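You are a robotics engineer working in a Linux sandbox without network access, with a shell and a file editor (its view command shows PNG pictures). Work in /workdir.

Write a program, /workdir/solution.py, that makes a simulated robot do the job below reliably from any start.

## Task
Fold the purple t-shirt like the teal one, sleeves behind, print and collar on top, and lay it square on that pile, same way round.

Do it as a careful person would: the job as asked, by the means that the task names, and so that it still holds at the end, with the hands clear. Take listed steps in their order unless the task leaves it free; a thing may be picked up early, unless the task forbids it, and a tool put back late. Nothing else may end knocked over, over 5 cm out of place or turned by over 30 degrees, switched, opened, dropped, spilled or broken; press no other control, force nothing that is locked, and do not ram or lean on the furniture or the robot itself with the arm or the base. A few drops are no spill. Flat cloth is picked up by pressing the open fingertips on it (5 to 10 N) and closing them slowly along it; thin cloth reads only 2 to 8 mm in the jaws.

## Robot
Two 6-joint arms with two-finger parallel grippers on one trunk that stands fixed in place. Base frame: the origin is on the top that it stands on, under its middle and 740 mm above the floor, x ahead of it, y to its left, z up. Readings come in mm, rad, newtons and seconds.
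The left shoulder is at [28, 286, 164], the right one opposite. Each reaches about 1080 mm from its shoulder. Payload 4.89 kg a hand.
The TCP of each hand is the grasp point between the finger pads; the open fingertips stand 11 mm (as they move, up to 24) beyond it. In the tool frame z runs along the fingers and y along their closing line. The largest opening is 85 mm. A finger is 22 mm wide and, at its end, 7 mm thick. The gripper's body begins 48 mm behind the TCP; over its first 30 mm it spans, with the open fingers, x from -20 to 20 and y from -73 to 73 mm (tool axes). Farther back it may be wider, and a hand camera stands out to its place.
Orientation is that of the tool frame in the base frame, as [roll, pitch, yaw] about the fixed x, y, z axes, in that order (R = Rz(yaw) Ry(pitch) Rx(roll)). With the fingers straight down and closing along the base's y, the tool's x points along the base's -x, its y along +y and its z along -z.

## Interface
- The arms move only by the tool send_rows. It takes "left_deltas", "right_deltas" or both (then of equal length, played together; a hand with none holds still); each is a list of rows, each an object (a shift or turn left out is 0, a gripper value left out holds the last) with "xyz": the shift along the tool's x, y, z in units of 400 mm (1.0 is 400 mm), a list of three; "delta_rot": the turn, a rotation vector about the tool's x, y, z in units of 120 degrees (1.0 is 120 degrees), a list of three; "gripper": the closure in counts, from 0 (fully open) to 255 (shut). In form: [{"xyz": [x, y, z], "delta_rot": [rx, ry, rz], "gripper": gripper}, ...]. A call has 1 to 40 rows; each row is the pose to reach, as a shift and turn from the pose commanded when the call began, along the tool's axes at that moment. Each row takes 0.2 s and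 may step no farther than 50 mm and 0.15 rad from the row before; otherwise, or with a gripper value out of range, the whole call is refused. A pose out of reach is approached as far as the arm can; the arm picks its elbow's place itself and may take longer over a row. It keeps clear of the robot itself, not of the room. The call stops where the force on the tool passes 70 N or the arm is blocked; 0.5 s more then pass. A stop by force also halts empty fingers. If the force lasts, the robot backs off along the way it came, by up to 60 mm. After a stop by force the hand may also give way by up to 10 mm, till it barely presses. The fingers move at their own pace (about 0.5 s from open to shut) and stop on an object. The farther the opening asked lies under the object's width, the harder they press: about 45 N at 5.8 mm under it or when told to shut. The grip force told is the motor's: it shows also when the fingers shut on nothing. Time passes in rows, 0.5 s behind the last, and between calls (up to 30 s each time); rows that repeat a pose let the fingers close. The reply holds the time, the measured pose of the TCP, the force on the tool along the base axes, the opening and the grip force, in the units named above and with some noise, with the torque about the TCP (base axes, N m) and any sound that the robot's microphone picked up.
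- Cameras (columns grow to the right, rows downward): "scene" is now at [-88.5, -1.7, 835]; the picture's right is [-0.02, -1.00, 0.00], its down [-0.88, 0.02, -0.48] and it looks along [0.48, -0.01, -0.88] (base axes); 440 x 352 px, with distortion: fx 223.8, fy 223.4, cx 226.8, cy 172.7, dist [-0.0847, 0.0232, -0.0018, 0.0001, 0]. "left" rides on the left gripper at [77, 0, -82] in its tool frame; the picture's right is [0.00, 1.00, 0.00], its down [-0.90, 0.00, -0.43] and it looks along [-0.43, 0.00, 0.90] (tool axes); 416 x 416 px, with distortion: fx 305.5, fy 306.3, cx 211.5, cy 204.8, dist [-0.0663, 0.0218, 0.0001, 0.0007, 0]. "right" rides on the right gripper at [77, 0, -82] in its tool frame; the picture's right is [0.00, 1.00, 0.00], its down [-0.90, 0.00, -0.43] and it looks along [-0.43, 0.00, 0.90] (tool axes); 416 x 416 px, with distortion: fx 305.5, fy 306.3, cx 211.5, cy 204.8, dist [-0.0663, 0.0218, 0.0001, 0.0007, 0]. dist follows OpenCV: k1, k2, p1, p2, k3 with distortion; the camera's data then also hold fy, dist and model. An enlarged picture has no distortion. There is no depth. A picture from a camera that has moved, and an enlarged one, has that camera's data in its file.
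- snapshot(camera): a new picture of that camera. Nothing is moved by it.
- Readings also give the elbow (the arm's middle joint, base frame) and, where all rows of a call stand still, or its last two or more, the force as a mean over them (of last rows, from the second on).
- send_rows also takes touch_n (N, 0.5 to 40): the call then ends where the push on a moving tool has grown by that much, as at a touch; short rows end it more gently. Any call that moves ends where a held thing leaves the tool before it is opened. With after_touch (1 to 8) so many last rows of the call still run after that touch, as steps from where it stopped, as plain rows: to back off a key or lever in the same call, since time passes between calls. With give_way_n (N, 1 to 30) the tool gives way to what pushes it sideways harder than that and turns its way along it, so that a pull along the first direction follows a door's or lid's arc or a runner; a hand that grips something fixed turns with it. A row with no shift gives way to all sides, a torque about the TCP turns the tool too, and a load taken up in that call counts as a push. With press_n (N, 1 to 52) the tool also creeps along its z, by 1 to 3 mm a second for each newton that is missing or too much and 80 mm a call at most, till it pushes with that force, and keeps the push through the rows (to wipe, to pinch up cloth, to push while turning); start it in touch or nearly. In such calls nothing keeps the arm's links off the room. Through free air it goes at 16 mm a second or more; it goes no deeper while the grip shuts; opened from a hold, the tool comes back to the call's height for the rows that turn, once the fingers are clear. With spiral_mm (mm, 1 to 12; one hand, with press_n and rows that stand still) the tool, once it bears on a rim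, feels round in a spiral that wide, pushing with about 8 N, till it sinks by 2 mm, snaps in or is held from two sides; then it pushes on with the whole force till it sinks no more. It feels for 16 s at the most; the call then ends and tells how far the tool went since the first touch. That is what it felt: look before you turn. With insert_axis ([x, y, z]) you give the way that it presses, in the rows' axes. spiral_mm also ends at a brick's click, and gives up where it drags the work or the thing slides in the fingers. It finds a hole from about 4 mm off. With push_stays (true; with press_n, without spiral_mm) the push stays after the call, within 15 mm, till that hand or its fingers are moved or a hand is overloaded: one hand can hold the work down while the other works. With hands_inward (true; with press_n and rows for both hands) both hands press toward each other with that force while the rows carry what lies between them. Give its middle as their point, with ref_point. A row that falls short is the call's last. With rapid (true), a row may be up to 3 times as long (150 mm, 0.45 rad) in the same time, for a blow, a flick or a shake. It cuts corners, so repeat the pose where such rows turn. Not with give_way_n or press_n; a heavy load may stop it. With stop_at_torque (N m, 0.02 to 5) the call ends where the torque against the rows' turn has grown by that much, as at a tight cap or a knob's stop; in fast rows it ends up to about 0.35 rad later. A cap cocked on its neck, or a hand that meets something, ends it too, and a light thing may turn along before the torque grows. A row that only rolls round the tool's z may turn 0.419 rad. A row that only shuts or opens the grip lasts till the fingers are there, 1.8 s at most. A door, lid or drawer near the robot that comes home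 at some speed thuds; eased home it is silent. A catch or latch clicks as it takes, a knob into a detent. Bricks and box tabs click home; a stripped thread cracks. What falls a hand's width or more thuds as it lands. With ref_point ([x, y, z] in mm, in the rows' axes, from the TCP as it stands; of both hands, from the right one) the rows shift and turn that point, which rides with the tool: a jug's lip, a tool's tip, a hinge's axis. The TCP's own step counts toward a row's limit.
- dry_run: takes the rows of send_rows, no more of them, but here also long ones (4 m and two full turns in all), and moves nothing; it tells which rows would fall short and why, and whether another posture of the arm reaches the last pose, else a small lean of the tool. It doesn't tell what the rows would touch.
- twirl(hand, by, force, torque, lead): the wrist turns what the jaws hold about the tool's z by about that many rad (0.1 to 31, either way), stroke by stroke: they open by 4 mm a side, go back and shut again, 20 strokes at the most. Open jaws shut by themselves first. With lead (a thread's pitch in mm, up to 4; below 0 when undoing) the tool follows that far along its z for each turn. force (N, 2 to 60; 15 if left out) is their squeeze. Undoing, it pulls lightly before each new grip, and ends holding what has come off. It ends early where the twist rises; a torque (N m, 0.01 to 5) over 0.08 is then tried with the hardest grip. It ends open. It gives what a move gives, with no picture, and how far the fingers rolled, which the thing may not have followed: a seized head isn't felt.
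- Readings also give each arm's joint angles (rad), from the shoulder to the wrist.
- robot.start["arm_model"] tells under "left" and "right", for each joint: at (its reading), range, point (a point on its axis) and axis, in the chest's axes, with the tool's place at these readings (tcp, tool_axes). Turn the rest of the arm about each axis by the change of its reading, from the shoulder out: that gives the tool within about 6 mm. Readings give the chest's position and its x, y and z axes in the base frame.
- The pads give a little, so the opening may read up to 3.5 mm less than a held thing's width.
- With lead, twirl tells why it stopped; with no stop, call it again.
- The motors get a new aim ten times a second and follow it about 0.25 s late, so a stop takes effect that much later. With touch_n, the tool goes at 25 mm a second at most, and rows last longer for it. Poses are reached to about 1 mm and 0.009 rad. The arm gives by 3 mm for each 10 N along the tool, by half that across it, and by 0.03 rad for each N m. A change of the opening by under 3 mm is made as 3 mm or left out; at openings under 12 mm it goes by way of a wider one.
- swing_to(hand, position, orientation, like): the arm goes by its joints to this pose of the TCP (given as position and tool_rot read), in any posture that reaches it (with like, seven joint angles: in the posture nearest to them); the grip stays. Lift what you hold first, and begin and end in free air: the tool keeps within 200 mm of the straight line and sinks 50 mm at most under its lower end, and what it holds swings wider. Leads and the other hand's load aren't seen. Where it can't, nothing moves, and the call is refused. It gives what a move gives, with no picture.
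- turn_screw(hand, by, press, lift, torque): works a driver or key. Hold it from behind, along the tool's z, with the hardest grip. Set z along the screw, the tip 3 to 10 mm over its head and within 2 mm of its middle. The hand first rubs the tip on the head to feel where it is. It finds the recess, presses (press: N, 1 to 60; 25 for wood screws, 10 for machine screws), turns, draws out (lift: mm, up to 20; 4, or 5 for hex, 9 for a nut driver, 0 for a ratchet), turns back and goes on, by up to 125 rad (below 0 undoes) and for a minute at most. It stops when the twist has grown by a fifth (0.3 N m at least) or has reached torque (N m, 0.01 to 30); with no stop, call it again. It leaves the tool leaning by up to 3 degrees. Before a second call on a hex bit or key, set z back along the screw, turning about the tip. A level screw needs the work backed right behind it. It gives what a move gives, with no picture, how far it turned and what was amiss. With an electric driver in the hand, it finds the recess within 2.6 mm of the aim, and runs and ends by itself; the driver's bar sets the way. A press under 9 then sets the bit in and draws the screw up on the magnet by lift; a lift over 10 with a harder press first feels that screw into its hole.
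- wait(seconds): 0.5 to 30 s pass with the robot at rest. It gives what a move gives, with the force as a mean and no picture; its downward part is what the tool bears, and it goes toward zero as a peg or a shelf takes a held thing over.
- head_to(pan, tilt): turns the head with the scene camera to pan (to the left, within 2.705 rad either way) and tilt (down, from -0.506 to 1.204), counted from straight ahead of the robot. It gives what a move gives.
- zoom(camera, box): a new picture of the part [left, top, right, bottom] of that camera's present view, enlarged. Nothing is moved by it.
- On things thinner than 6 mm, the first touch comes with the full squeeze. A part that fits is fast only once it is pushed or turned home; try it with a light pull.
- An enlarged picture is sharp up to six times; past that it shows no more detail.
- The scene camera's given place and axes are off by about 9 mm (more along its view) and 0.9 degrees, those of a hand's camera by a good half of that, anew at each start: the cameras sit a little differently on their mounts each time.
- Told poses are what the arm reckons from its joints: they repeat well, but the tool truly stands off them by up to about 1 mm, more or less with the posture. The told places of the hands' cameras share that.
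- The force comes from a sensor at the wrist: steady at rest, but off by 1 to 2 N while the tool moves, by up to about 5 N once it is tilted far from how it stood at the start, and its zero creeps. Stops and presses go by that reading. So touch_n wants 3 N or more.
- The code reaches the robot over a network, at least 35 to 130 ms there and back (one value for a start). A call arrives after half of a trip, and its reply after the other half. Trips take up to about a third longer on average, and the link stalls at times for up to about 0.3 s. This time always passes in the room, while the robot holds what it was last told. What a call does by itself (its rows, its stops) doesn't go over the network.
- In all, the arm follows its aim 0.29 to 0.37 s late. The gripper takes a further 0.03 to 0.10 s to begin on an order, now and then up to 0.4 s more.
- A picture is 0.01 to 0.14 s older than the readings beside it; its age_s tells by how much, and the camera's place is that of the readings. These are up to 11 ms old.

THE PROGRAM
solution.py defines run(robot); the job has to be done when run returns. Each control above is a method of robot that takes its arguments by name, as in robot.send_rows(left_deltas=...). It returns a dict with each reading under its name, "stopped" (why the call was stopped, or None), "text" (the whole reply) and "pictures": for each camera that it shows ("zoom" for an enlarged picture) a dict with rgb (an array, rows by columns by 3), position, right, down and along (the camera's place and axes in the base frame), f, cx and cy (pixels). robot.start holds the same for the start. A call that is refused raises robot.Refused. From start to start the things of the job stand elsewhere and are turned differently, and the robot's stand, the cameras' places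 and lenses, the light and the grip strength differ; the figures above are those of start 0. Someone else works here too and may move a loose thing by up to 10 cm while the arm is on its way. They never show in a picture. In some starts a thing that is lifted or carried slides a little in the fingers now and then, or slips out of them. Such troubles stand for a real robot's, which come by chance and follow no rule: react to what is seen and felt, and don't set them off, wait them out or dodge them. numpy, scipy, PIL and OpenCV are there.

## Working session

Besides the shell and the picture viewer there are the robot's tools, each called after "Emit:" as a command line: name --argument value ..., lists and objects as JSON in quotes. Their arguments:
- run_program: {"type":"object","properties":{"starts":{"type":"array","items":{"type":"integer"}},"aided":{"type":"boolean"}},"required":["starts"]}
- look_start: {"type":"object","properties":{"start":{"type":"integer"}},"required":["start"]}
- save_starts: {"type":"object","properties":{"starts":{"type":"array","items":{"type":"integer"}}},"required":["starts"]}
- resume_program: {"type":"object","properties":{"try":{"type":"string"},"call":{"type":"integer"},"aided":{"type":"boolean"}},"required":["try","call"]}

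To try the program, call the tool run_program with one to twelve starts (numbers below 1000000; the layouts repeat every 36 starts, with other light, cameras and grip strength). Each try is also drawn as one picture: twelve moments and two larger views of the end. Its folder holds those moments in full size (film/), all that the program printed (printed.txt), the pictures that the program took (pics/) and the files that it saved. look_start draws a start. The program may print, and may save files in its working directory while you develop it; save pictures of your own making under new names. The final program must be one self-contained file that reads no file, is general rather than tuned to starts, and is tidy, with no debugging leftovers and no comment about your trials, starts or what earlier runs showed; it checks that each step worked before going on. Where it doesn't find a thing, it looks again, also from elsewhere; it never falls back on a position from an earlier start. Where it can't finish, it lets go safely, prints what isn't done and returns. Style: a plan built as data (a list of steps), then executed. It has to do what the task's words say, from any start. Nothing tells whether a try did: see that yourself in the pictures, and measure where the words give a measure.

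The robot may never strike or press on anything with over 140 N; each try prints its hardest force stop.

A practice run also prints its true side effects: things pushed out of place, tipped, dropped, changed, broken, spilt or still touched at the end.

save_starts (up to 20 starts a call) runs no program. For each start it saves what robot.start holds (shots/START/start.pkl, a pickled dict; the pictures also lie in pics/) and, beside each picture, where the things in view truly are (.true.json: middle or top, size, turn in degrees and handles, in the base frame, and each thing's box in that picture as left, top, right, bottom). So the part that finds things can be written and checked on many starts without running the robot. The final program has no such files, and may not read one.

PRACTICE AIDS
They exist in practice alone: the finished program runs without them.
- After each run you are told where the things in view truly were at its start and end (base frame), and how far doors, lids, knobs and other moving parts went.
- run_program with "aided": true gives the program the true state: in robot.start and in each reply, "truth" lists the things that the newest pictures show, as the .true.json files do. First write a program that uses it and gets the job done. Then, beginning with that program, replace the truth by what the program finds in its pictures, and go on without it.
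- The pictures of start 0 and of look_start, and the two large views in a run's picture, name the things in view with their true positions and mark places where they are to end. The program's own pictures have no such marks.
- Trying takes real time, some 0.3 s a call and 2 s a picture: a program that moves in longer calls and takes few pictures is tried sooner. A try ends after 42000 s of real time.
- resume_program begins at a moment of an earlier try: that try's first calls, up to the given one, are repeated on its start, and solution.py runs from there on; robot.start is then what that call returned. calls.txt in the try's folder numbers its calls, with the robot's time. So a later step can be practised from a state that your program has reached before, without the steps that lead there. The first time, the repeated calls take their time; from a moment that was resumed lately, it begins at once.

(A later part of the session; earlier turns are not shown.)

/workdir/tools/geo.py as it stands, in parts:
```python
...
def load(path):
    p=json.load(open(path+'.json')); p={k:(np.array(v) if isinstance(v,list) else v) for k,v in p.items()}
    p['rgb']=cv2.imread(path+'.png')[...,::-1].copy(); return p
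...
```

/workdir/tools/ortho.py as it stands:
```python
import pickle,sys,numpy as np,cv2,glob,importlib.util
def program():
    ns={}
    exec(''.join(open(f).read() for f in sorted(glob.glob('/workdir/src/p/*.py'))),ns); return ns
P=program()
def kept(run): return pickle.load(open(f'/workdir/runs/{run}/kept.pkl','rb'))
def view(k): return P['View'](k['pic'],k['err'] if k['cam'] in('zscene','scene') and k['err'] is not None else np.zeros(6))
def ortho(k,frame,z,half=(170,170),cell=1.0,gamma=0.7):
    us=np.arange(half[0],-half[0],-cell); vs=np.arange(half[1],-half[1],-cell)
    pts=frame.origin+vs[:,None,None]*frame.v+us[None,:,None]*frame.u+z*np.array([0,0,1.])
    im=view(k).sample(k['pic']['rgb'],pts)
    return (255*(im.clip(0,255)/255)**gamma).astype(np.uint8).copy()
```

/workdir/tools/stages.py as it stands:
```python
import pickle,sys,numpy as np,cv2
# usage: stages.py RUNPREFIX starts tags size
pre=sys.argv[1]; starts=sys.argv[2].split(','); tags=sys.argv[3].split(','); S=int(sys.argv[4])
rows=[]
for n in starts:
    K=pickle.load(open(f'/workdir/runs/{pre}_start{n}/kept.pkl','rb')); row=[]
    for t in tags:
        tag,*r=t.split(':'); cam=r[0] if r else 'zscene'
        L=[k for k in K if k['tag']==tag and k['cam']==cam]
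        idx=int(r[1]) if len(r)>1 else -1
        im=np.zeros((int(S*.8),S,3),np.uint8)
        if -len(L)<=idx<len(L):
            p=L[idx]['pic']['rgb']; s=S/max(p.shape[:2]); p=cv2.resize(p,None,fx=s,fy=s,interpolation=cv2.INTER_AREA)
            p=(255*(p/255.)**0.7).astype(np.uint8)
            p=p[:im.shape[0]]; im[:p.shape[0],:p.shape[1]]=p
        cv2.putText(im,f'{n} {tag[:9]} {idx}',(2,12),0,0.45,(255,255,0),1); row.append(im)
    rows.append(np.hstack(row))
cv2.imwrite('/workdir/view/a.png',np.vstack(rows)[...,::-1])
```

```bash
cd /workdir && cat runs/015_start18/log.txt | cut -c1-170 | head -70; echo; cat runs/015_start21/log.txt | cut -c1-170 | head -90; cat tools/arm.py | head -60
```

```text
calibrate head_to   t 1.4 real 1 
calibrate send_rows 13  t 4.9 real 6  l[430, 200, 169] w0.0 r[429, -199, 170] w0.0
calibrate send_rows 6  t 7.0 real 11  l[219, 130, 170] w0.0 r[219, -130, 170] w0.0
survey send_rows 11  t 10.1 real 16  l[560, 170, 380] w0.0 r[560, -170, 380] w0.0
site 648.0 [ 265. -273.    0.] -0.53 [592.  88.   0.] 3.0
hang_up send_rows 11  t 14.2 real 23  l[170, 193, 370] w85.1 r[461, -140, 313] w85.1
hang_up send_rows 4  t 15.9 real 25  l[170, 93, 370] w85.1 r[462, -140, 313] w85.1
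hang_up send_rows 21  t 21.1 real 30  l[114, 52, 70] w45.1
hang_up send_rows 3  t 23.5 real 51  l[114, 52, 27] w45.1
hang_up send_rows 6 P t 30.6 real 244  l[114, 51, 26] w2.9
hang_up send_rows 35  t 38.4 real 433  l[368, 61, 617] w2.9 r[376, -160, 312] w85.1
take_sleeves send_rows 2  t 39.5 real 456  r[376, -160, 312] w85.1
take_sleeves send_rows 5  t 41.4 real 492  r[471, -135, 312] w85.1
take_sleeves send_rows 5  t 43.2 real 530  r[546, -71, 313] w85.1
take_sleeves send_rows 28  t 49.7 real 665  l[370, 60, 621] w2.9 r[376, -160, 313] w85.1
take_sleeves send_rows 2  t 50.9 real 684  r[376, -160, 313] w85.1
take_sleeves send_rows 5  t 52.7 real 721  r[471, -134, 312] w85.1
take_sleeves send_rows 5  t 54.5 real 754  r[546, -71, 312] w85.1
take_sleeves send_rows 40  t 56.6 real 794  l[371, 61, 621] w2.9 r[546, -71, 312] w85.1
!! take_sleeves Trouble('a move fell short (out of reach)')
take_sleeves send_rows 21  t 57.5 real 810  l[371, 62, 620] w2.9
take_sleeves send_rows 13  t 59.1 real 847  l[372, 63, 621] w40.0
hang_up send_rows 21  t 60.1 real 860  l[372, 64, 620] w40.0 r[546, -72, 312] w85.1
!! hang_up Trouble('a move fell short (out of reach)')
hang_up send_rows 27  t 61.1 real 861  l[373, 64, 620] w40.0 r[546, -71, 312] w85.1
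!! hang_up Trouble('a move fell short (out of reach)')

calibrate head_to   t 1.3 real 1 
calibrate send_rows 13  t 4.7 real 7  l[430, 200, 170] w0.0 r[430, -200, 170] w0.0
calibrate send_rows 6  t 6.7 real 11  l[220, 131, 170] w0.0 r[220, -130, 169] w0.0
survey send_rows 11  t 10.0 real 17  l[560, 170, 381] w0.0 r[560, -170, 380] w0.0
site 650.0 [ 246. -228.    0.] -0.29 [592.  72.   0.] 2.86
hang_up send_rows 11  t 13.8 real 25  l[169, 195, 370] w85.2 r[461, -140, 313] w84.8
hang_up send_rows 4  t 15.5 real 27  l[170, 94, 370] w85.2 r[461, -140, 313] w84.8
   dry: left hand would fall short: row 4 (row 4: the arm would meet the robot's body; short by 44.0 mm and 0.0 rad; another posture of the arm reaches the last pose)
   dry: left hand would fall short: row 3, 4 (row 3: the arm would meet the robot's body; short by 3.0 mm and 0.0 rad; another posture of the arm reaches the last pose)
   dry: left hand would fall short: row 4 (row 4: the arm would meet the robot's body; short by 34.0 mm and 0.0 rad; another posture of the arm reaches the last pose)
   dry: left hand would fall short: row 3, 4, 5 (row 3: the arm would meet the robot's body; short by 5.0 mm and 0.0 rad; another posture of the arm reaches the last pose
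   dry: left hand would fall short: row 4 (row 4: the arm would meet the robot's body; short by 33.0 mm and 0.0 rad; another posture of the arm reaches the last pose)
   dry: left hand would fall short: row 4, 5, 6, 7 (row 4: joint 6 at its end (1 is at the shoulder); short by 37.0 mm and 0.297 rad; another posture of the arm reaches t
   dry: left hand would fall short: row 3, 4 (row 3: the arm would meet the robot's body; short by 3.0 mm and 0.0 rad; another posture of the arm reaches the last pose)
   dry: left hand would fall short: row 4, 5 (row 4: the arm would meet the robot's body; short by 32.0 mm and 0.0 rad; another posture of the arm reaches the last pose)
   dry: left hand would fall short: row 5, 6, 7, 8 (row 5: joint 6 at its end (1 is at the shoulder); short by 35.0 mm and 0.332 rad; another posture of the arm reaches t
   dry: left hand would fall short: row 4, 5, 6, 7 (row 4: joint 6 at its end (1 is at the shoulder); short by 38.0 mm and 0.314 rad; another posture of the arm reaches t
   dry: left hand would fall short: row 4 (row 4: the arm would meet the robot's body; short by 44.0 mm and 0.0 rad; another posture of the arm reaches the last pose)
   dry: left hand would fall short: row 4, 5 (row 4: the arm would meet the robot's body; short by 42.0 mm and 0.0 rad; another posture of the arm reaches the last pose)
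   dry: left hand would fall short: row 4, 5, 6, 7 (row 4: joint 6 at its end (1 is at the shoulder); short by 33.0 mm and 0.297 rad; another posture of the arm reaches t
   dry: left hand would fall short: row 4, 5, 6, 7 (row 4: joint 6 at its end (1 is at the shoulder); short by 36.0 mm and 0.297 rad; another posture of the arm reaches t
   dry: left hand would fall short: row 4, 5, 6, 7 (row 4: joint 6 at its end (1 is at the shoulder); short by 31.0 mm and 0.279 rad; another posture of the arm reaches t
   dry: left hand would fall short: row 4, 5, 6, 7 (row 4: joint 6 at its end (1 is at the shoulder); short by 35.0 mm and 0.297 rad; another posture of the arm reaches t
   dry: left hand would fall short: row 4, 5, 6, 7 (row 4: joint 6 at its end (1 is at the shoulder); short by 29.0 mm and 0.244 rad; another posture of the arm reaches t
   dry: left hand would fall short: row 4, 5, 6, 7 (row 4: joint 6 at its end (1 is at the shoulder); short by 33.0 mm and 0.279 rad; another posture of the arm reaches t
   dry: left hand would fall short: row 3, 4, 5 (row 3: the arm would meet the robot's body; short by 39.0 mm and 0.0 rad; another posture of the arm reaches the last pos
   dry: left hand would fall short: row 3, 4, 5 (row 3: the arm would meet the robot's body; short by 17.0 mm and 0.0 rad; another posture of the arm reaches the last pos
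   dry: left hand would fall short: row 5, 6, 7, 8, 9 (row 5: the arm would meet the robot's body; short by 20.0 mm and 0.192 rad; another posture of the arm reaches the 
   dry: left hand would fall short: row 5, 6, 7, 8, 9 (row 5: the arm would meet the robot's body; short by 33.0 mm and 0.332 rad; another posture of the arm reaches the 
hang_up send_rows 17  t 21.3 real 41  l[196, 82, 69] w45.2
hang_up send_rows 3  t 23.7 real 92 stopped in row 3 (left hand): the force on the tool changed by as much as was asked; the commanded pose now lies on the row's line, as
hang_up send_rows 6 P t 30.8 real 312  l[196, 82, 37] w1.5
hang_up send_rows 30  t 37.5 real 437  l[369, 59, 619] w1.5 r[376, -160, 312] w84.8
take_sleeves send_rows 2  t 38.6 real 447  r[376, -160, 312] w84.8
take_sleeves send_rows 5  t 40.4 real 471  r[471, -135, 313] w84.8
take_sleeves send_rows 5  t 42.2 real 494  r[546, -72, 313] w84.8
take_sleeves send_rows 22  t 47.4 real 567  l[368, 59, 618] w1.5 r[377, -160, 313] w84.8
take_sleeves send_rows 2  t 48.5 real 581  r[377, -160, 313] w84.8
take_sleeves send_rows 5  t 50.3 real 610  r[472, -135, 313] w84.8
take_sleeves send_rows 5  t 52.1 real 634  r[546, -72, 312] w84.8
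take_sleeves send_rows 33  t 59.5 real 731  l[369, 60, 619] w1.5 r[376, -160, 313] w84.8
take_sleeves send_rows 2  t 60.6 real 744  r[376, -160, 313] w84.8
take_sleeves send_rows 5  t 62.4 real 764  r[471, -135, 313] w84.8
take_sleeves send_rows 5  t 64.2 real 783  r[546, -72, 313] w84.8
take_sleeves send_rows 5  t 66.0 real 801  r[491, -18, 171] w76.0
take_sleeves send_rows 3  t 67.4 real 817  r[428, 42, 173] w76.0
take_sleeves send_rows 1  t 69.3 real 853  r[428, 42, 173] w2.8
take_sleeves send_rows 22  t 74.4 real 954  l[369, 219, 379] w1.5 r[369, -61, 620] w2.5
take_sleeves send_rows 5  t 76.5 real 988  l[409, 249, 448] w60.0
take_sleeves send_rows 25  t 82.2 real 1067  l[375, 159, 311] w60.0
take_sleeves send_rows 2  t 83.5 real 1085  l[375, 159, 311] w85.2
take_sleeves send_rows 5  t 85.3 real 1109  l[471, 134, 311] w85.2
take_sleeves send_rows 5  t 87.1 real 1132  l[546, 70, 311] w85.2
take_sleeves send_rows 28  t 93.5 real 1230  l[376, 160, 312] w85.2 r[370, -61, 620] w2.5
take_sleeves send_rows 2  t 94.6 real 1245  l[376, 160, 312] w85.2
take_sleeves send_rows 5  t 96.4 real 1272  l[471, 134, 312] w84.8
take_sleeves send_rows 5  t 98.3 real 1305  l[545, 71, 311] w85.2
take_sleeves send_rows 40  t 100.3 real 1337  l[545, 71, 311] w84.8 r[371, -63, 620] w2.5
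!! take_sleeves Trouble('a move fell short (out of reach)')
take_sleeves send_rows 21  t 101.2 real 1353  r[371, -62, 620] w2.5
take_sleeves send_rows 13  t 102.1 real 1373  r[372, -64, 620] w40.5
hang_up send_rows 21  t 103.0 real 1393  l[546, 71, 312] w85.2 r[372, -65, 620] w40.5
!! hang_up Trouble('a move fell short (out of reach)')
hang_up send_rows 27  t 103.9 real 1406  l[546, 71, 312] w85.2 r[374, -65, 620] w40.5
!! hang_up Trouble('a move fell short (out of reach)')
import sys,pickle,os; sys.path.insert(0,'/workdir/tools')
from ortho import *
from scipy.spatial.transform import Rotation as Rot
D={}; _c=os.getcwd(); os.makedirs('/tmp/mk',exist_ok=True); os.chdir('/tmp/mk'); exec(open('/workdir/src/dev.py').read(),D); os.chdir(_c)
S0=pickle.load(open('/workdir/shots/0/start.pkl','rb'))
CH={h:D['Chain'](S0['arm_model'][h],np.array([0,0,164.])) for h in('left','right')}
def joints(h,p,r):
    C=CH[h]; q=C.at.copy(); p0,r0=C.tcp,Rot.from_matrix(C.rot)
    for s in np.linspace(0,1,9)[1:]:
        pp,rr=P['between'](h,(p0,r0),(p,r),s); q=C.ik(pp,rr,q)
        if q is None: return None
    return C.fk(q)[2],q
```

```bash
cd /workdir && python3 - <<'E'
import pickle
for n in (18,21,0):
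    K=pickle.load(open(f'runs/015_start{n}/kept.pkl','rb'))
    print(n,[(k['tag'][:9],k['cam']) for k in K][:40])
s=pickle.load(open('shots/18/start.pkl','rb'))
import pprint; pprint.pprint(s['arm_model'],width=200)
E
cat exp/f2.py
```

```text
18 [('calibrate', 'scene'), ('calibrate', 'zscene'), ('calibrate', 'zscene'), ('calibrate', 'zscene'), ('calibrate', 'zscene'), ('survey', 'zscene'), ('survey', 'zscene'), ('survey', 'zscene'), ('hang_up', 'zscene'), ('hang_up', 'zscene'), ('hang_up', 'left'), ('hang_up', 'left'), ('take_slee', 'right'), ('take_slee', 'right'), ('take_slee', 'right'), ('take_slee', 'right'), ('take_slee', 'right'), ('take_slee', 'right')]
21 [('calibrate', 'scene'), ('calibrate', 'zscene'), ('calibrate', 'zscene'), ('calibrate', 'zscene'), ('calibrate', 'zscene'), ('survey', 'zscene'), ('survey', 'zscene'), ('survey', 'zscene'), ('hang_up', 'zscene'), ('hang_up', 'zscene'), ('hang_up', 'left'), ('hang_up', 'left'), ('take_slee', 'right'), ('take_slee', 'right'), ('take_slee', 'right'), ('take_slee', 'right'), ('take_slee', 'right'), ('take_slee', 'right'), ('take_slee', 'right'), ('take_slee', 'right'), ('take_slee', 'right'), ('take_slee', 'right'), ('take_slee', 'left'), ('take_slee', 'left'), ('take_slee', 'left'), ('take_slee', 'left'), ('take_slee', 'left'), ('take_slee', 'left')]
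0 [('calibrate', 'scene'), ('calibrate', 'zscene'), ('calibrate', 'zscene'), ('calibrate', 'zscene'), ('calibrate', 'zscene'), ('survey', 'zscene'), ('survey', 'zscene'), ('survey', 'zscene'), ('hang_up', 'zscene'), ('hang_up', 'zscene'), ('hang_up', 'right'), ('hang_up', 'right'), ('take_slee', 'left'), ('take_slee', 'left'), ('take_slee', 'left'), ('take_slee', 'left'), ('check_hem', 'zscene'), ('check_hem', 'zscene'), ('turn_over', 'zscene'), ('turn_over', 'zscene'), ('check_spr', 'zscene'), ('check_spr', 'zscene'), ('fold_left', 'zscene'), ('fold_left', 'zscene'), ('check_lef', 'zscene'), ('check_lef', 'zscene'), ('fold_righ', 'zscene'), ('fold_righ', 'zscene'), ('check_str', 'zscene'), ('check_str', 'zscene'), ('check_pac', 'zscene'), ('check_pac', 'zscene'), ('stack', 'zscene'), ('stack', 'zscene'), ('check_pil', 'zscene'), ('check_pil', 'zscene'), ('top', 'left')]
{'left': {'at': [-0.86952, -0.22096, 0.0, 1.99386, 1.77168, 1.5708, -0.8697],
          'axis': [[0.0, 0.0, -1.0], [-0.764, 0.6452, 0.0], [0.0, 0.0, 0.0], [-0.764, 0.6452, 0.0], [0.764, -0.6452, 0.0], [0.6452, 0.764, -0.0012], [0.0008, 0.001, 1.0]],
          'point': [[60.0, 420.0, 0.0], [165.4, 331.0, 0.0], [165.4, 331.0, 0.0], [5.3, 344.3, 414.7], [253.0, 637.7, 336.0], [350.1, 555.8, 336.0], [414.5, 632.1, 235.9]],
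          'range': [[-2.96706, 2.96706], [-1.65806, 1.95477], [0.0, 0.0], [0.03491, 2.86234], [-1.15192, 4.76475], [-2.96706, 2.96706], [-3.05433, 3.05433]],
          'slides': [False, False, False, False, False, False, False],
          'tcp': [414.4, 632.0, 93.9],
          'tool_axes': [[-1.0, 0.0002, 0.0008], [0.0002, 1.0, -0.001], [-0.0008, -0.001, -1.0]]},
 'right': {'at': [0.5236, 0.39444, 0.0, 1.20882, 1.60518, 1.57097, 0.52395],
           'axis': [[0.0, 0.0, 1.0], [-0.4999, 0.8661, 0.0], [0.0, 0.0, 0.0], [-0.4999, 0.8661, 0.0], [0.4999, -0.8661, 0.0], [-0.8661, -0.4999, -0.0019], [0.0017, 0.0007, -1.0]],
           'point': [[60.0, -420.0, 0.0], [-9.0, -300.5, 0.0], [-9.0, -300.5, 0.0], [197.9, -332.3, 392.4], [537.2, -136.4, 379.7], [473.7, -26.4, 379.7], [560.5, 23.6, 279.9]],
           'range': [[-2.96706, 2.96706], [-1.65806, 1.95477], [0.0, 0.0], [0.03491, 2.86234], [-1.15192, 4.76475], [-2.96706, 2.96706], [-3.05433, 3.05433]],
           'slides': [False, False, False, False, False, False, False],
           'tcp': [560.8, 23.7, 137.8],
           'tool_axes': [[-1.0, 0.0004, -0.0017], [0.0004, 1.0, 0.0007], [0.0017, 0.0007, -1.0]]}}

STARTS={(348, -59): 0, (293, -31): 1, (257, -36): 2, (320, -118): 3, (370, -100): 4, (320, -120): 5, (305, -124): 6, (233, -93): 7, (359, -54): 8, (410, -144): 9, (338, -99): 10, (295, -89): 11, (270, -157): 12, (236, -50): 13, (430, -115): 14, (229, -34): 15, (245, 20): 16, (314, -7): 17, (121, 156): 18, (271, 21): 19, (369, -79): 20, (131, 156): 21, (340, -122): 22, (366, -104): 23, (387, -93): 24, (420, -76): 25, (260, 73): 26, (297, -31): 27, (302, 11): 28, (156, -90): 29, (246, -111): 30, (283, -53): 31, (179, -66): 32, (262, -8): 33, (286, -64): 34, (247, -79): 35}
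class Dev(Job):
    def hang_up(s):
        rig=s.rig; spy=rig.robot
        o=s.shirt(10)
        for dy in (-50,50):
            rig.move({'right':(at(o.middle,370)+vec(-23,dy),aim(0)),**({'left':(vec(560,300,380),None)} if dy<0 else {})},rest=1,opening=85); rig.hand_view('right')
        c=np.array(spy.shirt['centre']); n=np.array(spy.shirt['neck'])-c
        th=np.arctan2(n[1],n[0])-np.arctan2(-55,25); T=Rotation.from_euler('z',th)
        P=at(c+T.apply(vec(20,107)),3)
        s.H=H=vec(min(370,s.edge-110),-60,620)
        pick_up(rig,{'right':(P,th+0.2+QUARTER)},45,[[]])
        rig.move({'right':(at(P,220),None)},{'right':(H,aim(0.4)),'left':s.eye(-1.6)},rest=2)
    def eye(s,az,d=330,drop=330):
        q=aim(az,0.55); return s.H-toward(az)*d-drop*UP-q.apply([77,0,-82]),q
    def take_sleeve(s):
        rig=s.rig; spy=rig.robot; H=s.H
        for i in range(2):
            for az in ((-1.6,-2.05,-2.5) if i==0 else (-2.5,-2.05,-1.6)):
                rig.move({'left':s.eye(az)},opening=85,rest=1); rig.hand_view('left')
            rig.look(H-vec(150,170,560),H+vec(150,170,0))
            C=np.array(spy.shirt['own_corners'])
            if MOCK: C=np.array([H,H+vec(0,-50,-450),H+vec(0,0,-450),H])
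            d=wrap(bearing(C[2]-C[1])-1.3); log('tips',C[1]-H,C[2]-H,round(d,2))
            if abs(d)<1.3 or i: break
            rig.move({'right':(H,Rotation.from_euler('z',np.clip(-d+np.sign(d)*0.6,-2,2))*rig.wish['right']),'left':s.eye(-2.5)},rest=4)
        G=C[2]+18*UP; az=-1.84+np.clip(d,-0.5,0.5); q=aim(az,0.55)
        rig.move({'left':(G-toward(az)*90,q)},opening=70,rest=1); rig.hand_view('left')
        if not MOCK: G=np.array(spy.shirt['own_corners'])[2]+18*UP
        rig.move({'left':(G+toward(az)*3,q)},step=35)
        rig.shut(['left'],[0])
    def fold_left(s): s.fold_side('left',True)
    def fold_right(s): s.fold_side('right',False)
    def turn3(s):
        rig=s.rig; top=min(s.edge-25,520)
        s.site=site=Frame(vec(top-436,np.clip(s.site.point(0,250)[1],-90,0)),0.)
        low=max(208-90,85-site.origin[0])
        hold,across=s.lift_by_hem([(480,445),(400,410),(310,350),(240,280),(low+20,215),(low,np.sqrt(190**2-(208-low)**2)+8)])
        v=rig.look(site.point(0,230)-vec(0,270),site.point(0,480)+vec(0,270)); o=Outline(v,v.colour('purple'),5,'shirt')
        u,w=site.local(o.rim); t=w[np.abs(u)<75].max(); log('collar at',t)
        a=across(low,0)[0]; crease=t-228; end=t-52
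        path=[across(crease,185),across(crease+70,150),across(crease+130,90),across(end-10,40),across(end,14)]
        path=[(p,tipped(site.v,0.1*(k+1))*r) for k,(p,r) in enumerate(path)]
        hold.follow(path,step=40); hold.slip_off(path,24)
    def side3(s,hand,first):
        side=s.side[hand]; o=s.shirt(8); F=s.site
        u,v=F.local(o.rim); c={k:o.rim[np.argmax(k*u-3*v)] for k in(1,-1)}
        near=v[np.abs(u)<80].min(); uc=np.max(side*u[v<near+16]); log('side3',near,uc)
        F=Frame(F.point(side*(uc-157),near-208),F.angle); crease=PACKET_WIDTH/2+2
        u,v=F.local(o.rim); hv=v[np.abs(side*u-135)<6].max(); log('hem v',hv)
        u,v=side*143,hv-15
        corner=F.point(u,v,6),F.point(2*side*crease-u,v-3,16),F.angle+QUARTER
        u,v=find_cuff(o,F,side); v=min(v,280)
        sleeve=F.point(u,v,4),F.point(side*(2*crease-max(side*u,196)),v,18 if first else 28),F.angle+QUARTER
        s.carry_over({hand:sleeve,OTHER[hand]:corner},32)
    def left3(s): s.side3('left',True)
    def right3(s): s.side3('right',False)
    def end(s):
        s.rig.park(); p=s.pile.frame.origin; s.rig.look(p-vec(170,170,0),p+vec(170,170,60))
MOCK=False
VAR={0:(2,.5,(46,12)),1:(2,0,(36,7)),5:(2,.5,(36,7)),9:(2,0,(56,10)),20:(2,.5,(56,10)),3:(2,.5,(46,12)),12:(2,.5,(46,8)),11:(3,0,(46,8)),15:(3,.5,(46,8)),29:(3,0,(46,12)),2:(3,.5,(46,12)),22:(3,.5,(56,10))}
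def run(robot):
    spy=Spy(robot); job=Dev(spy); spy.job=job
    n=STARTS[int(spy.shirt['centre'][0]),int(spy.shirt['centre'][1])]; route,tilt,job.bite=VAR[n]; job.tilts=(tilt,tilt/2,0) if tilt else (0,); log('start',n,'var',VAR[n])
    try:
        for name in ('calibrate','survey','hang_up','take_sleeve','lay_out')+(('turn_over','fold_left','fold_right','fold_hem') if route==2 else ('turn3','left3','right3'))+('stack','end'):
            spy.tag=name; getattr(job,name)(); spy.save()
            if name=='survey': log(job.edge,job.pile.frame.origin.round(),job.site.origin,job.site.angle,job.rig.error.round(3))
    except Exception as e:
        print(name,repr(e)); log(traceback.format_exc())
    spy.save()
```

```bash
cd /workdir && python3 tools/stages.py 015 18,21 hang_up:zscene:1,hang_up:left:0,take_sleeves:right:0,take_sleeves:right:2,take_sleeves:right:3,take_sleeves:right:5 300 && cp view/a.png view/a1.png && python3 tools/stages.py 015 21 take_sleeves:right:6,take_sleeves:right:8,take_sleeves:left:0,take_sleeves:left:2,take_sleeves:left:3,take_sleeves:left:5 300 && python3 -c "
import cv2,numpy as np
cv2.imwrite('view/a.png',np.vstack([cv2.imread('view/a1.png'),cv2.imread('view/a.png')]))"
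```

```text
(no output)
```

View /workdir/view/a.png

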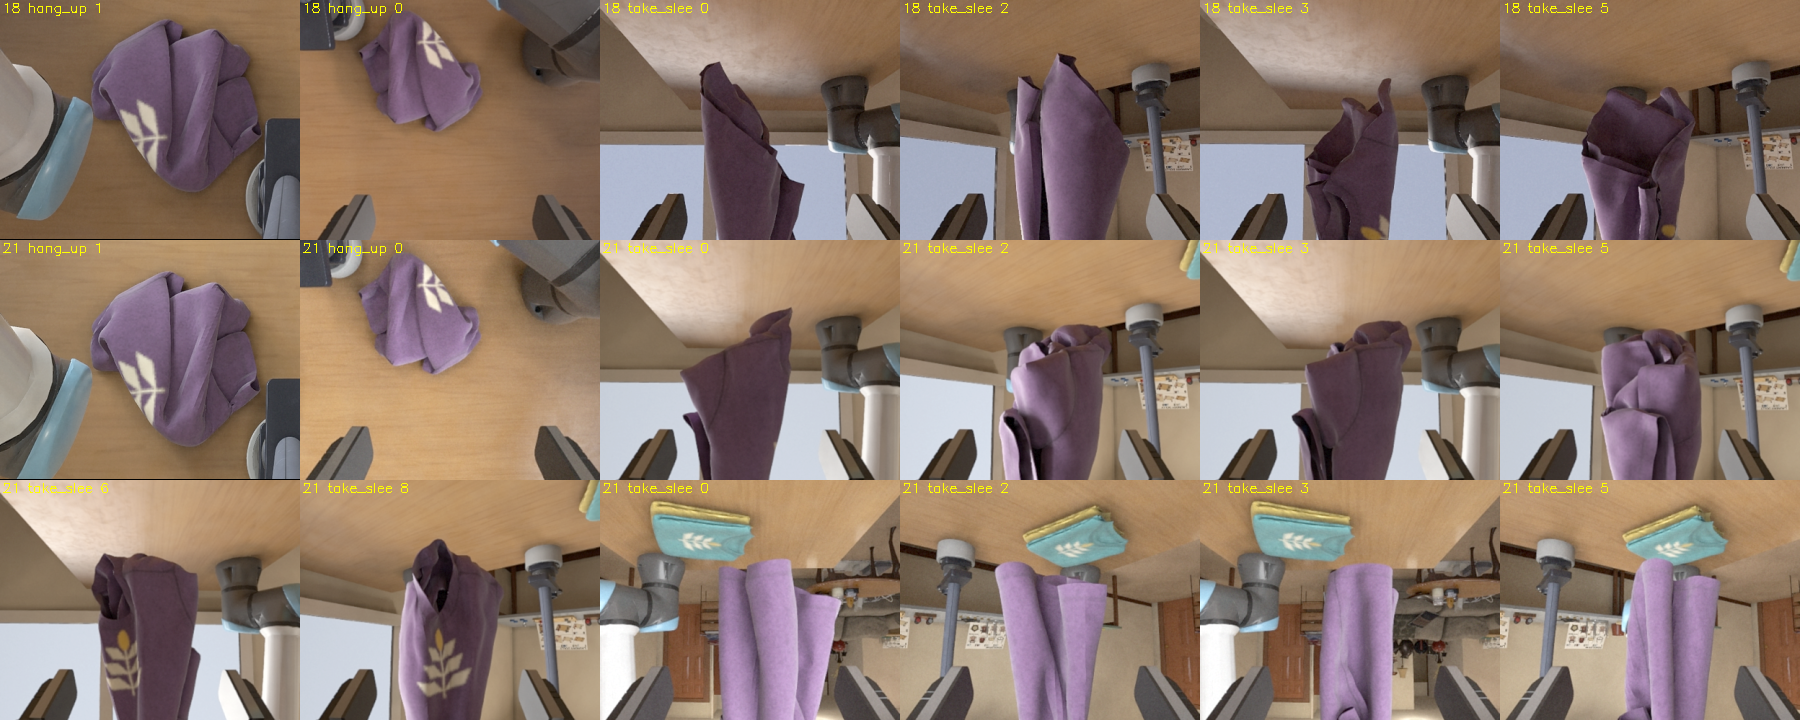

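```bash
cd /workdir && python3 - <<'E'
import pickle,numpy as np
for n,h in ((18,'left'),(21,'left'),(0,'right'),(20,'right')):
    K=pickle.load(open(f'runs/015_start{n}/kept.pkl','rb'))
    print(n)
    for k in K:
        if k['tag'] in('take_sleeves',) or (k['tag']=='hang_up' and k['cam']=='zscene'):
            t=k['truth']
            if t: print('  ',k['tag'],k['cam'],k['t'],'L',k['cmd']['left'][0].round(),'R',k['cmd']['right'][0].round(),'own',t.get('own_corners'),'neck',t.get('neck'))
print(K[-1]['truth'])
E
cat tools/ortho.py
```

```text
18
   hang_up zscene 10.1 L [560. 170. 380.] R [ 560. -170.  380.] own [[97.0, 137.0, 1.0], [122.0, 135.0, 1.0], [157.0, 197.0, 1.0], [140.0, 75.0, 7.0]] neck [96.0, 211.0, 10.0]
   hang_up zscene 10.1 L [560. 170. 380.] R [ 560. -170.  380.] own [[97.0, 137.0, 1.0], [122.0, 135.0, 1.0], [157.0, 197.0, 1.0], [140.0, 75.0, 7.0]] neck [96.0, 211.0, 10.0]
   take_sleeves right 39.5 L [368.  61. 617.] R [ 376. -160.  312.] own [[311.0, 20.0, 304.0], [427.0, 7.0, 146.0], [395.0, 101.0, 147.0], [345.0, 88.0, 594.0]] neck [325.0, 44.0, 355.0]
   take_sleeves right 41.4 L [369.  62. 617.] R [ 471. -135.  312.] own [[312.0, 15.0, 304.0], [428.0, 11.0, 146.0], [388.0, 102.0, 147.0], [344.0, 88.0, 594.0]] neck [324.0, 40.0, 356.0]
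   take_sleeves right 43.2 L [369.  62. 617.] R [546. -71. 313.] own [[311.0, 18.0, 304.0], [427.0, 9.0, 146.0], [391.0, 102.0, 147.0], [344.0, 88.0, 594.0]] neck [324.0, 42.0, 356.0]
   take_sleeves right 50.9 L [370.  60. 621.] R [ 376. -160.  313.] own [[441.0, 32.0, 308.0], [383.0, 136.0, 149.0], [326.0, 56.0, 150.0], [362.0, 25.0, 596.0]] neck [411.0, 33.0, 359.0]
   take_sleeves right 52.7 L [370.  60. 621.] R [ 471. -134.  312.] own [[439.0, 30.0, 308.0], [385.0, 136.0, 149.0], [325.0, 58.0, 150.0], [361.0, 26.0, 596.0]] neck [410.0, 31.0, 359.0]
   take_sleeves right 54.5 L [370.  60. 621.] R [546. -71. 312.] own [[439.0, 29.0, 308.0], [385.0, 136.0, 149.0], [325.0, 58.0, 150.0], [361.0, 26.0, 596.0]] neck [409.0, 31.0, 359.0]
21
   hang_up zscene 10.0 L [560. 170. 381.] R [ 560. -170.  380.] own [[106.0, 138.0, 1.0], [131.0, 136.0, 1.0], [167.0, 196.0, 1.0], [146.0, 75.0, 7.0]] neck [108.0, 213.0, 10.0]
   hang_up zscene 10.0 L [560. 170. 381.] R [ 560. -170.  380.] own [[106.0, 138.0, 1.0], [131.0, 136.0, 1.0], [167.0, 196.0, 1.0], [146.0, 75.0, 7.0]] neck [108.0, 213.0, 10.0]
   take_sleeves right 38.6 L [369.  59. 619.] R [ 376. -160.  312.] own [[414.0, 30.0, 486.0], [428.0, 61.0, 404.0], [389.0, 78.0, 183.0], [440.0, 61.0, 231.0]] neck [313.0, 7.0, 147.0]
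   take_sleeves right 40.4 L [369.  59. 619.] R [ 471. -135.  313.] own [[415.0, 31.0, 486.0], [428.0, 63.0, 404.0], [387.0, 77.0, 183.0], [439.0, 62.0, 231.0]] neck [313.0, 5.0, 147.0]
   take_sleeves right 42.2 L [369.  59. 619.] R [546. -72. 313.] own [[414.0, 32.0, 486.0], [428.0, 63.0, 404.0], [387.0, 78.0, 183.0], [439.0, 63.0, 231.0]] neck [312.0, 5.0, 147.0]
   take_sleeves right 48.5 L [368.  59. 618.] R [ 377. -160.  313.] own [[388.0, 8.0, 485.0], [417.0, 26.0, 404.0], [394.0, 63.0, 183.0], [425.0, 19.0, 231.0]] neck [291.0, 51.0, 147.0]
   take_sleeves right 50.3 L [368.  60. 618.] R [ 472. -135.  313.] own [[389.0, 9.0, 485.0], [417.0, 26.0, 404.0], [394.0, 64.0, 183.0], [426.0, 19.0, 231.0]] neck [291.0, 50.0, 147.0]
   take_sleeves right 52.1 L [368.  60. 618.] R [546. -72. 312.] own [[388.0, 9.0, 485.0], [417.0, 26.0, 404.0], [394.0, 64.0, 183.0], [426.0, 19.0, 231.0]] neck [291.0, 50.0, 147.0]
   take_sleeves right 60.6 L [369.  60. 619.] R [ 376. -160.  313.] own [[369.0, 112.0, 486.0], [336.0, 107.0, 404.0], [343.0, 64.0, 183.0], [331.0, 118.0, 231.0]] neck [444.0, 40.0, 147.0]
   take_sleeves right 62.4 L [369.  60. 619.] R [ 471. -135.  313.] own [[371.0, 112.0, 486.0], [338.0, 109.0, 404.0], [342.0, 66.0, 183.0], [334.0, 120.0, 231.0]] neck [441.0, 35.0, 147.0]
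   take_sleeves right 64.2 L [369.  60. 619.] R [546. -72. 313.] own [[372.0, 113.0, 486.0], [339.0, 110.0, 404.0], [342.0, 67.0, 183.0], [335.0, 121.0, 231.0]] neck [441.0, 33.0, 147.0]
   take_sleeves right 66.0 L [368.  60. 619.] R [491. -18. 171.] own [[372.0, 112.0, 486.0], [339.0, 110.0, 404.0], [342.0, 67.0, 183.0], [335.0, 120.0, 231.0]] neck [440.0, 33.0, 147.0]
   take_sleeves left 83.5 L [375. 159. 311.] R [370. -61. 620.] own [[394.0, -17.0, 192.0], [376.0, -90.0, 174.0], [332.0, -54.0, 400.0], [410.0, -113.0, 421.0]] neck [344.0, -72.0, 601.0]
   take_sleeves left 85.3 L [471. 134. 311.] R [370. -61. 620.] own [[394.0, -16.0, 192.0], [376.0, -90.0, 174.0], [331.0, -54.0, 400.0], [410.0, -113.0, 421.0]] neck [344.0, -72.0, 601.0]
   take_sleeves left 87.1 L [546.  70. 311.] R [370. -61. 620.] own [[394.0, -16.0, 192.0], [375.0, -90.0, 174.0], [331.0, -54.0, 400.0], [410.0, -113.0, 421.0]] neck [344.0, -72.0, 601.0]
   take_sleeves left 94.6 L [376. 160. 312.] R [370. -61. 620.] own [[397.0, -99.0, 192.0], [344.0, -48.0, 174.0], [398.0, -28.0, 401.0], [307.0, -63.0, 421.0]] neck [371.0, -35.0, 603.0]
   take_sleeves left 96.4 L [471. 134. 312.] R [370. -61. 620.] own [[397.0, -99.0, 192.0], [344.0, -48.0, 174.0], [398.0, -28.0, 401.0], [307.0, -63.0, 420.0]] neck [370.0, -35.0, 603.0]
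   take_sleeves left 98.3 L [545.  71. 311.] R [370. -61. 620.] own [[398.0, -98.0, 191.0], [344.0, -48.0, 174.0], [398.0, -28.0, 401.0], [307.0, -63.0, 420.0]] neck [370.0, -35.0, 603.0]
0
   hang_up zscene 9.8 L [560. 170. 380.] R [ 560. -170.  380.] own [[372.0, -40.0, 1.0], [347.0, -38.0, 1.0], [313.0, -101.0, 1.0], [328.0, 21.0, 7.0]] neck [373.0, -114.0, 10.0]
   hang_up zscene 9.8 L [560. 170. 380.] R [ 560. -170.  380.] own [[372.0, -40.0, 1.0], [347.0, -38.0, 1.0], [313.0, -101.0, 1.0], [328.0, 21.0, 7.0]] neck [373.0, -114.0, 10.0]
   take_sleeves left 34.9 L [376. 160. 312.] R [370. -59. 617.] own [[299.0, -58.0, 325.0], [395.0, -108.0, 167.0], [424.0, -18.0, 162.0], [317.0, -63.0, 594.0]] neck [348.0, -50.0, 353.0]
   take_sleeves left 36.7 L [471. 135. 313.] R [370. -59. 617.] own [[299.0, -59.0, 325.0], [395.0, -109.0, 168.0], [424.0, -19.0, 162.0], [317.0, -63.0, 594.0]] neck [348.0, -51.0, 353.0]
   take_sleeves left 38.6 L [546.  72. 313.] R [370. -59. 617.] own [[299.0, -53.0, 325.0], [392.0, -109.0, 167.0], [426.0, -21.0, 162.0], [317.0, -63.0, 594.0]] neck [348.0, -48.0, 354.0]
   take_sleeves left 40.5 L [492.  25. 170.] R [370. -59. 617.] own [[299.0, -55.0, 325.0], [393.0, -109.0, 167.0], [426.0, -20.0, 162.0], [317.0, -63.0, 594.0]] neck [348.0, -49.0, 354.0]
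20
   hang_up zscene 10.2 L [560. 170. 380.] R [ 560. -170.  380.] own [[398.0, -67.0, 1.0], [374.0, -58.0, 1.0], [324.0, -109.0, 1.0], [373.0, 4.0, 7.0]] neck [378.0, -139.0, 10.0]
   hang_up zscene 10.2 L [560. 170. 380.] R [ 560. -170.  380.] own [[398.0, -67.0, 1.0], [374.0, -58.0, 1.0], [324.0, -109.0, 1.0], [373.0, 4.0, 7.0]] neck [378.0, -139.0, 10.0]
   take_sleeves left 35.6 L [377. 160. 313.] R [372. -60. 618.] own [[332.0, -125.0, 318.0], [411.0, -85.0, 156.0], [383.0, -8.0, 153.0], [331.0, -98.0, 584.0]] neck [336.0, -84.0, 352.0]
   take_sleeves left 37.5 L [472. 135. 313.] R [372. -61. 618.] own [[333.0, -126.0, 318.0], [411.0, -85.0, 156.0], [383.0, -8.0, 153.0], [332.0, -99.0, 584.0]] neck [337.0, -85.0, 352.0]
   take_sleeves left 39.4 L [546.  72. 313.] R [372. -61. 618.] own [[333.0, -126.0, 318.0], [412.0, -85.0, 156.0], [383.0, -8.0, 153.0], [331.0, -99.0, 584.0]] neck [337.0, -85.0, 352.0]
   take_sleeves left 41.4 L [441.  56. 167.] R [372. -60. 618.] own [[333.0, -126.0, 318.0], [411.0, -84.0, 156.0], [383.0, -7.0, 153.0], [331.0, -98.0, 584.0]] neck [337.0, -85.0, 352.0]
{'name': 'purple t-shirt', 'centre': [431.0, 308.0, 57.0], 'corners': [[513.0, 391.0, 69.0], [333.0, 380.0, 53.0], [315.0, 217.0, 42.0], [516.0, 225.0, 66.0]], 'top_z': 88.0, 'own_corners': [[311.0, 263.0, 48.0], [347.0, 351.0, 45.0], [438.0, 314.0, 54.0], [398.0, 341.0, 57.0]], 'lies_open': 0.26, 'neck': [317.0, 293.0, 46.0]}
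import pickle,sys,numpy as np,cv2,glob,importlib.util
def program():
    ns={}
    exec(''.join(open(f).read() for f in sorted(glob.glob('/workdir/src/p/*.py'))),ns); return ns
P=program()
def kept(run): return pickle.load(open(f'/workdir/runs/{run}/kept.pkl','rb'))
def view(k): return P['View'](k['pic'],k['err'] if k['cam'] in('zscene','scene') and k['err'] is not None else np.zeros(6))
def ortho(k,frame,z,half=(170,170),cell=1.0,gamma=0.7):
    us=np.arange(half[0],-half[0],-cell); vs=np.arange(half[1],-half[1],-cell)
    pts=frame.origin+vs[:,None,None]*frame.v+us[None,:,None]*frame.u+z*np.array([0,0,1.])
    im=view(k).sample(k['pic']['rgb'],pts)
    return (255*(im.clip(0,255)/255)**gamma).astype(np.uint8).copy()
```

```bash
cd /workdir && python3 - <<'E'
import pickle
for n in (11,15,29,2,22,12):
    K=pickle.load(open(f'runs/014_start{n}/kept.pkl','rb'))
    print(n,[(k['tag'][:9]) for k in K if k['cam']=='zscene'][9:], open(f'runs/014_start{n}/printed.txt').read()[:200])
E
python3 tools/stages.py 014 11,15,29,2,22 turn3:zscene:1,turn3:zscene:-1,left3:zscene:-1,right3:zscene:-1,stack:zscene:1,end:zscene:-1 300
```

```text
11 ['take_slee', 'turn3', 'turn3', 'turn3', 'left3', 'left3'] left3 Trouble('the fingers shut on nothing')

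15 ['take_slee', 'turn3', 'turn3', 'turn3', 'left3', 'left3', 'right3', 'right3'] right3 Trouble('a move fell short (out of reach)')

29 ['take_slee', 'turn3', 'turn3'] turn3 Trouble('a move fell short (stopped in row 13 (right hand): the arm was blocked (forearm on something outside); the commanded pose is now the measured one)')

2 ['take_slee', 'turn3', 'turn3'] turn3 Trouble('a move fell short (stopped in row 15 (right hand): the arm was blocked (forearm on something outside); the commanded pose is now the measured one)')

22 ['take_slee', 'turn3', 'turn3', 'turn3', 'left3', 'left3', 'right3', 'right3', 'stack', 'stack', 'stack', 'stack', 'end'] 
12 ['take_slee', 'turn_over', 'turn_over', 'fold_left', 'fold_left', 'fold_righ', 'fold_righ', 'fold_hem', 'fold_hem', 'stack', 'stack', 'stack', 'stack', 'end'] 
```

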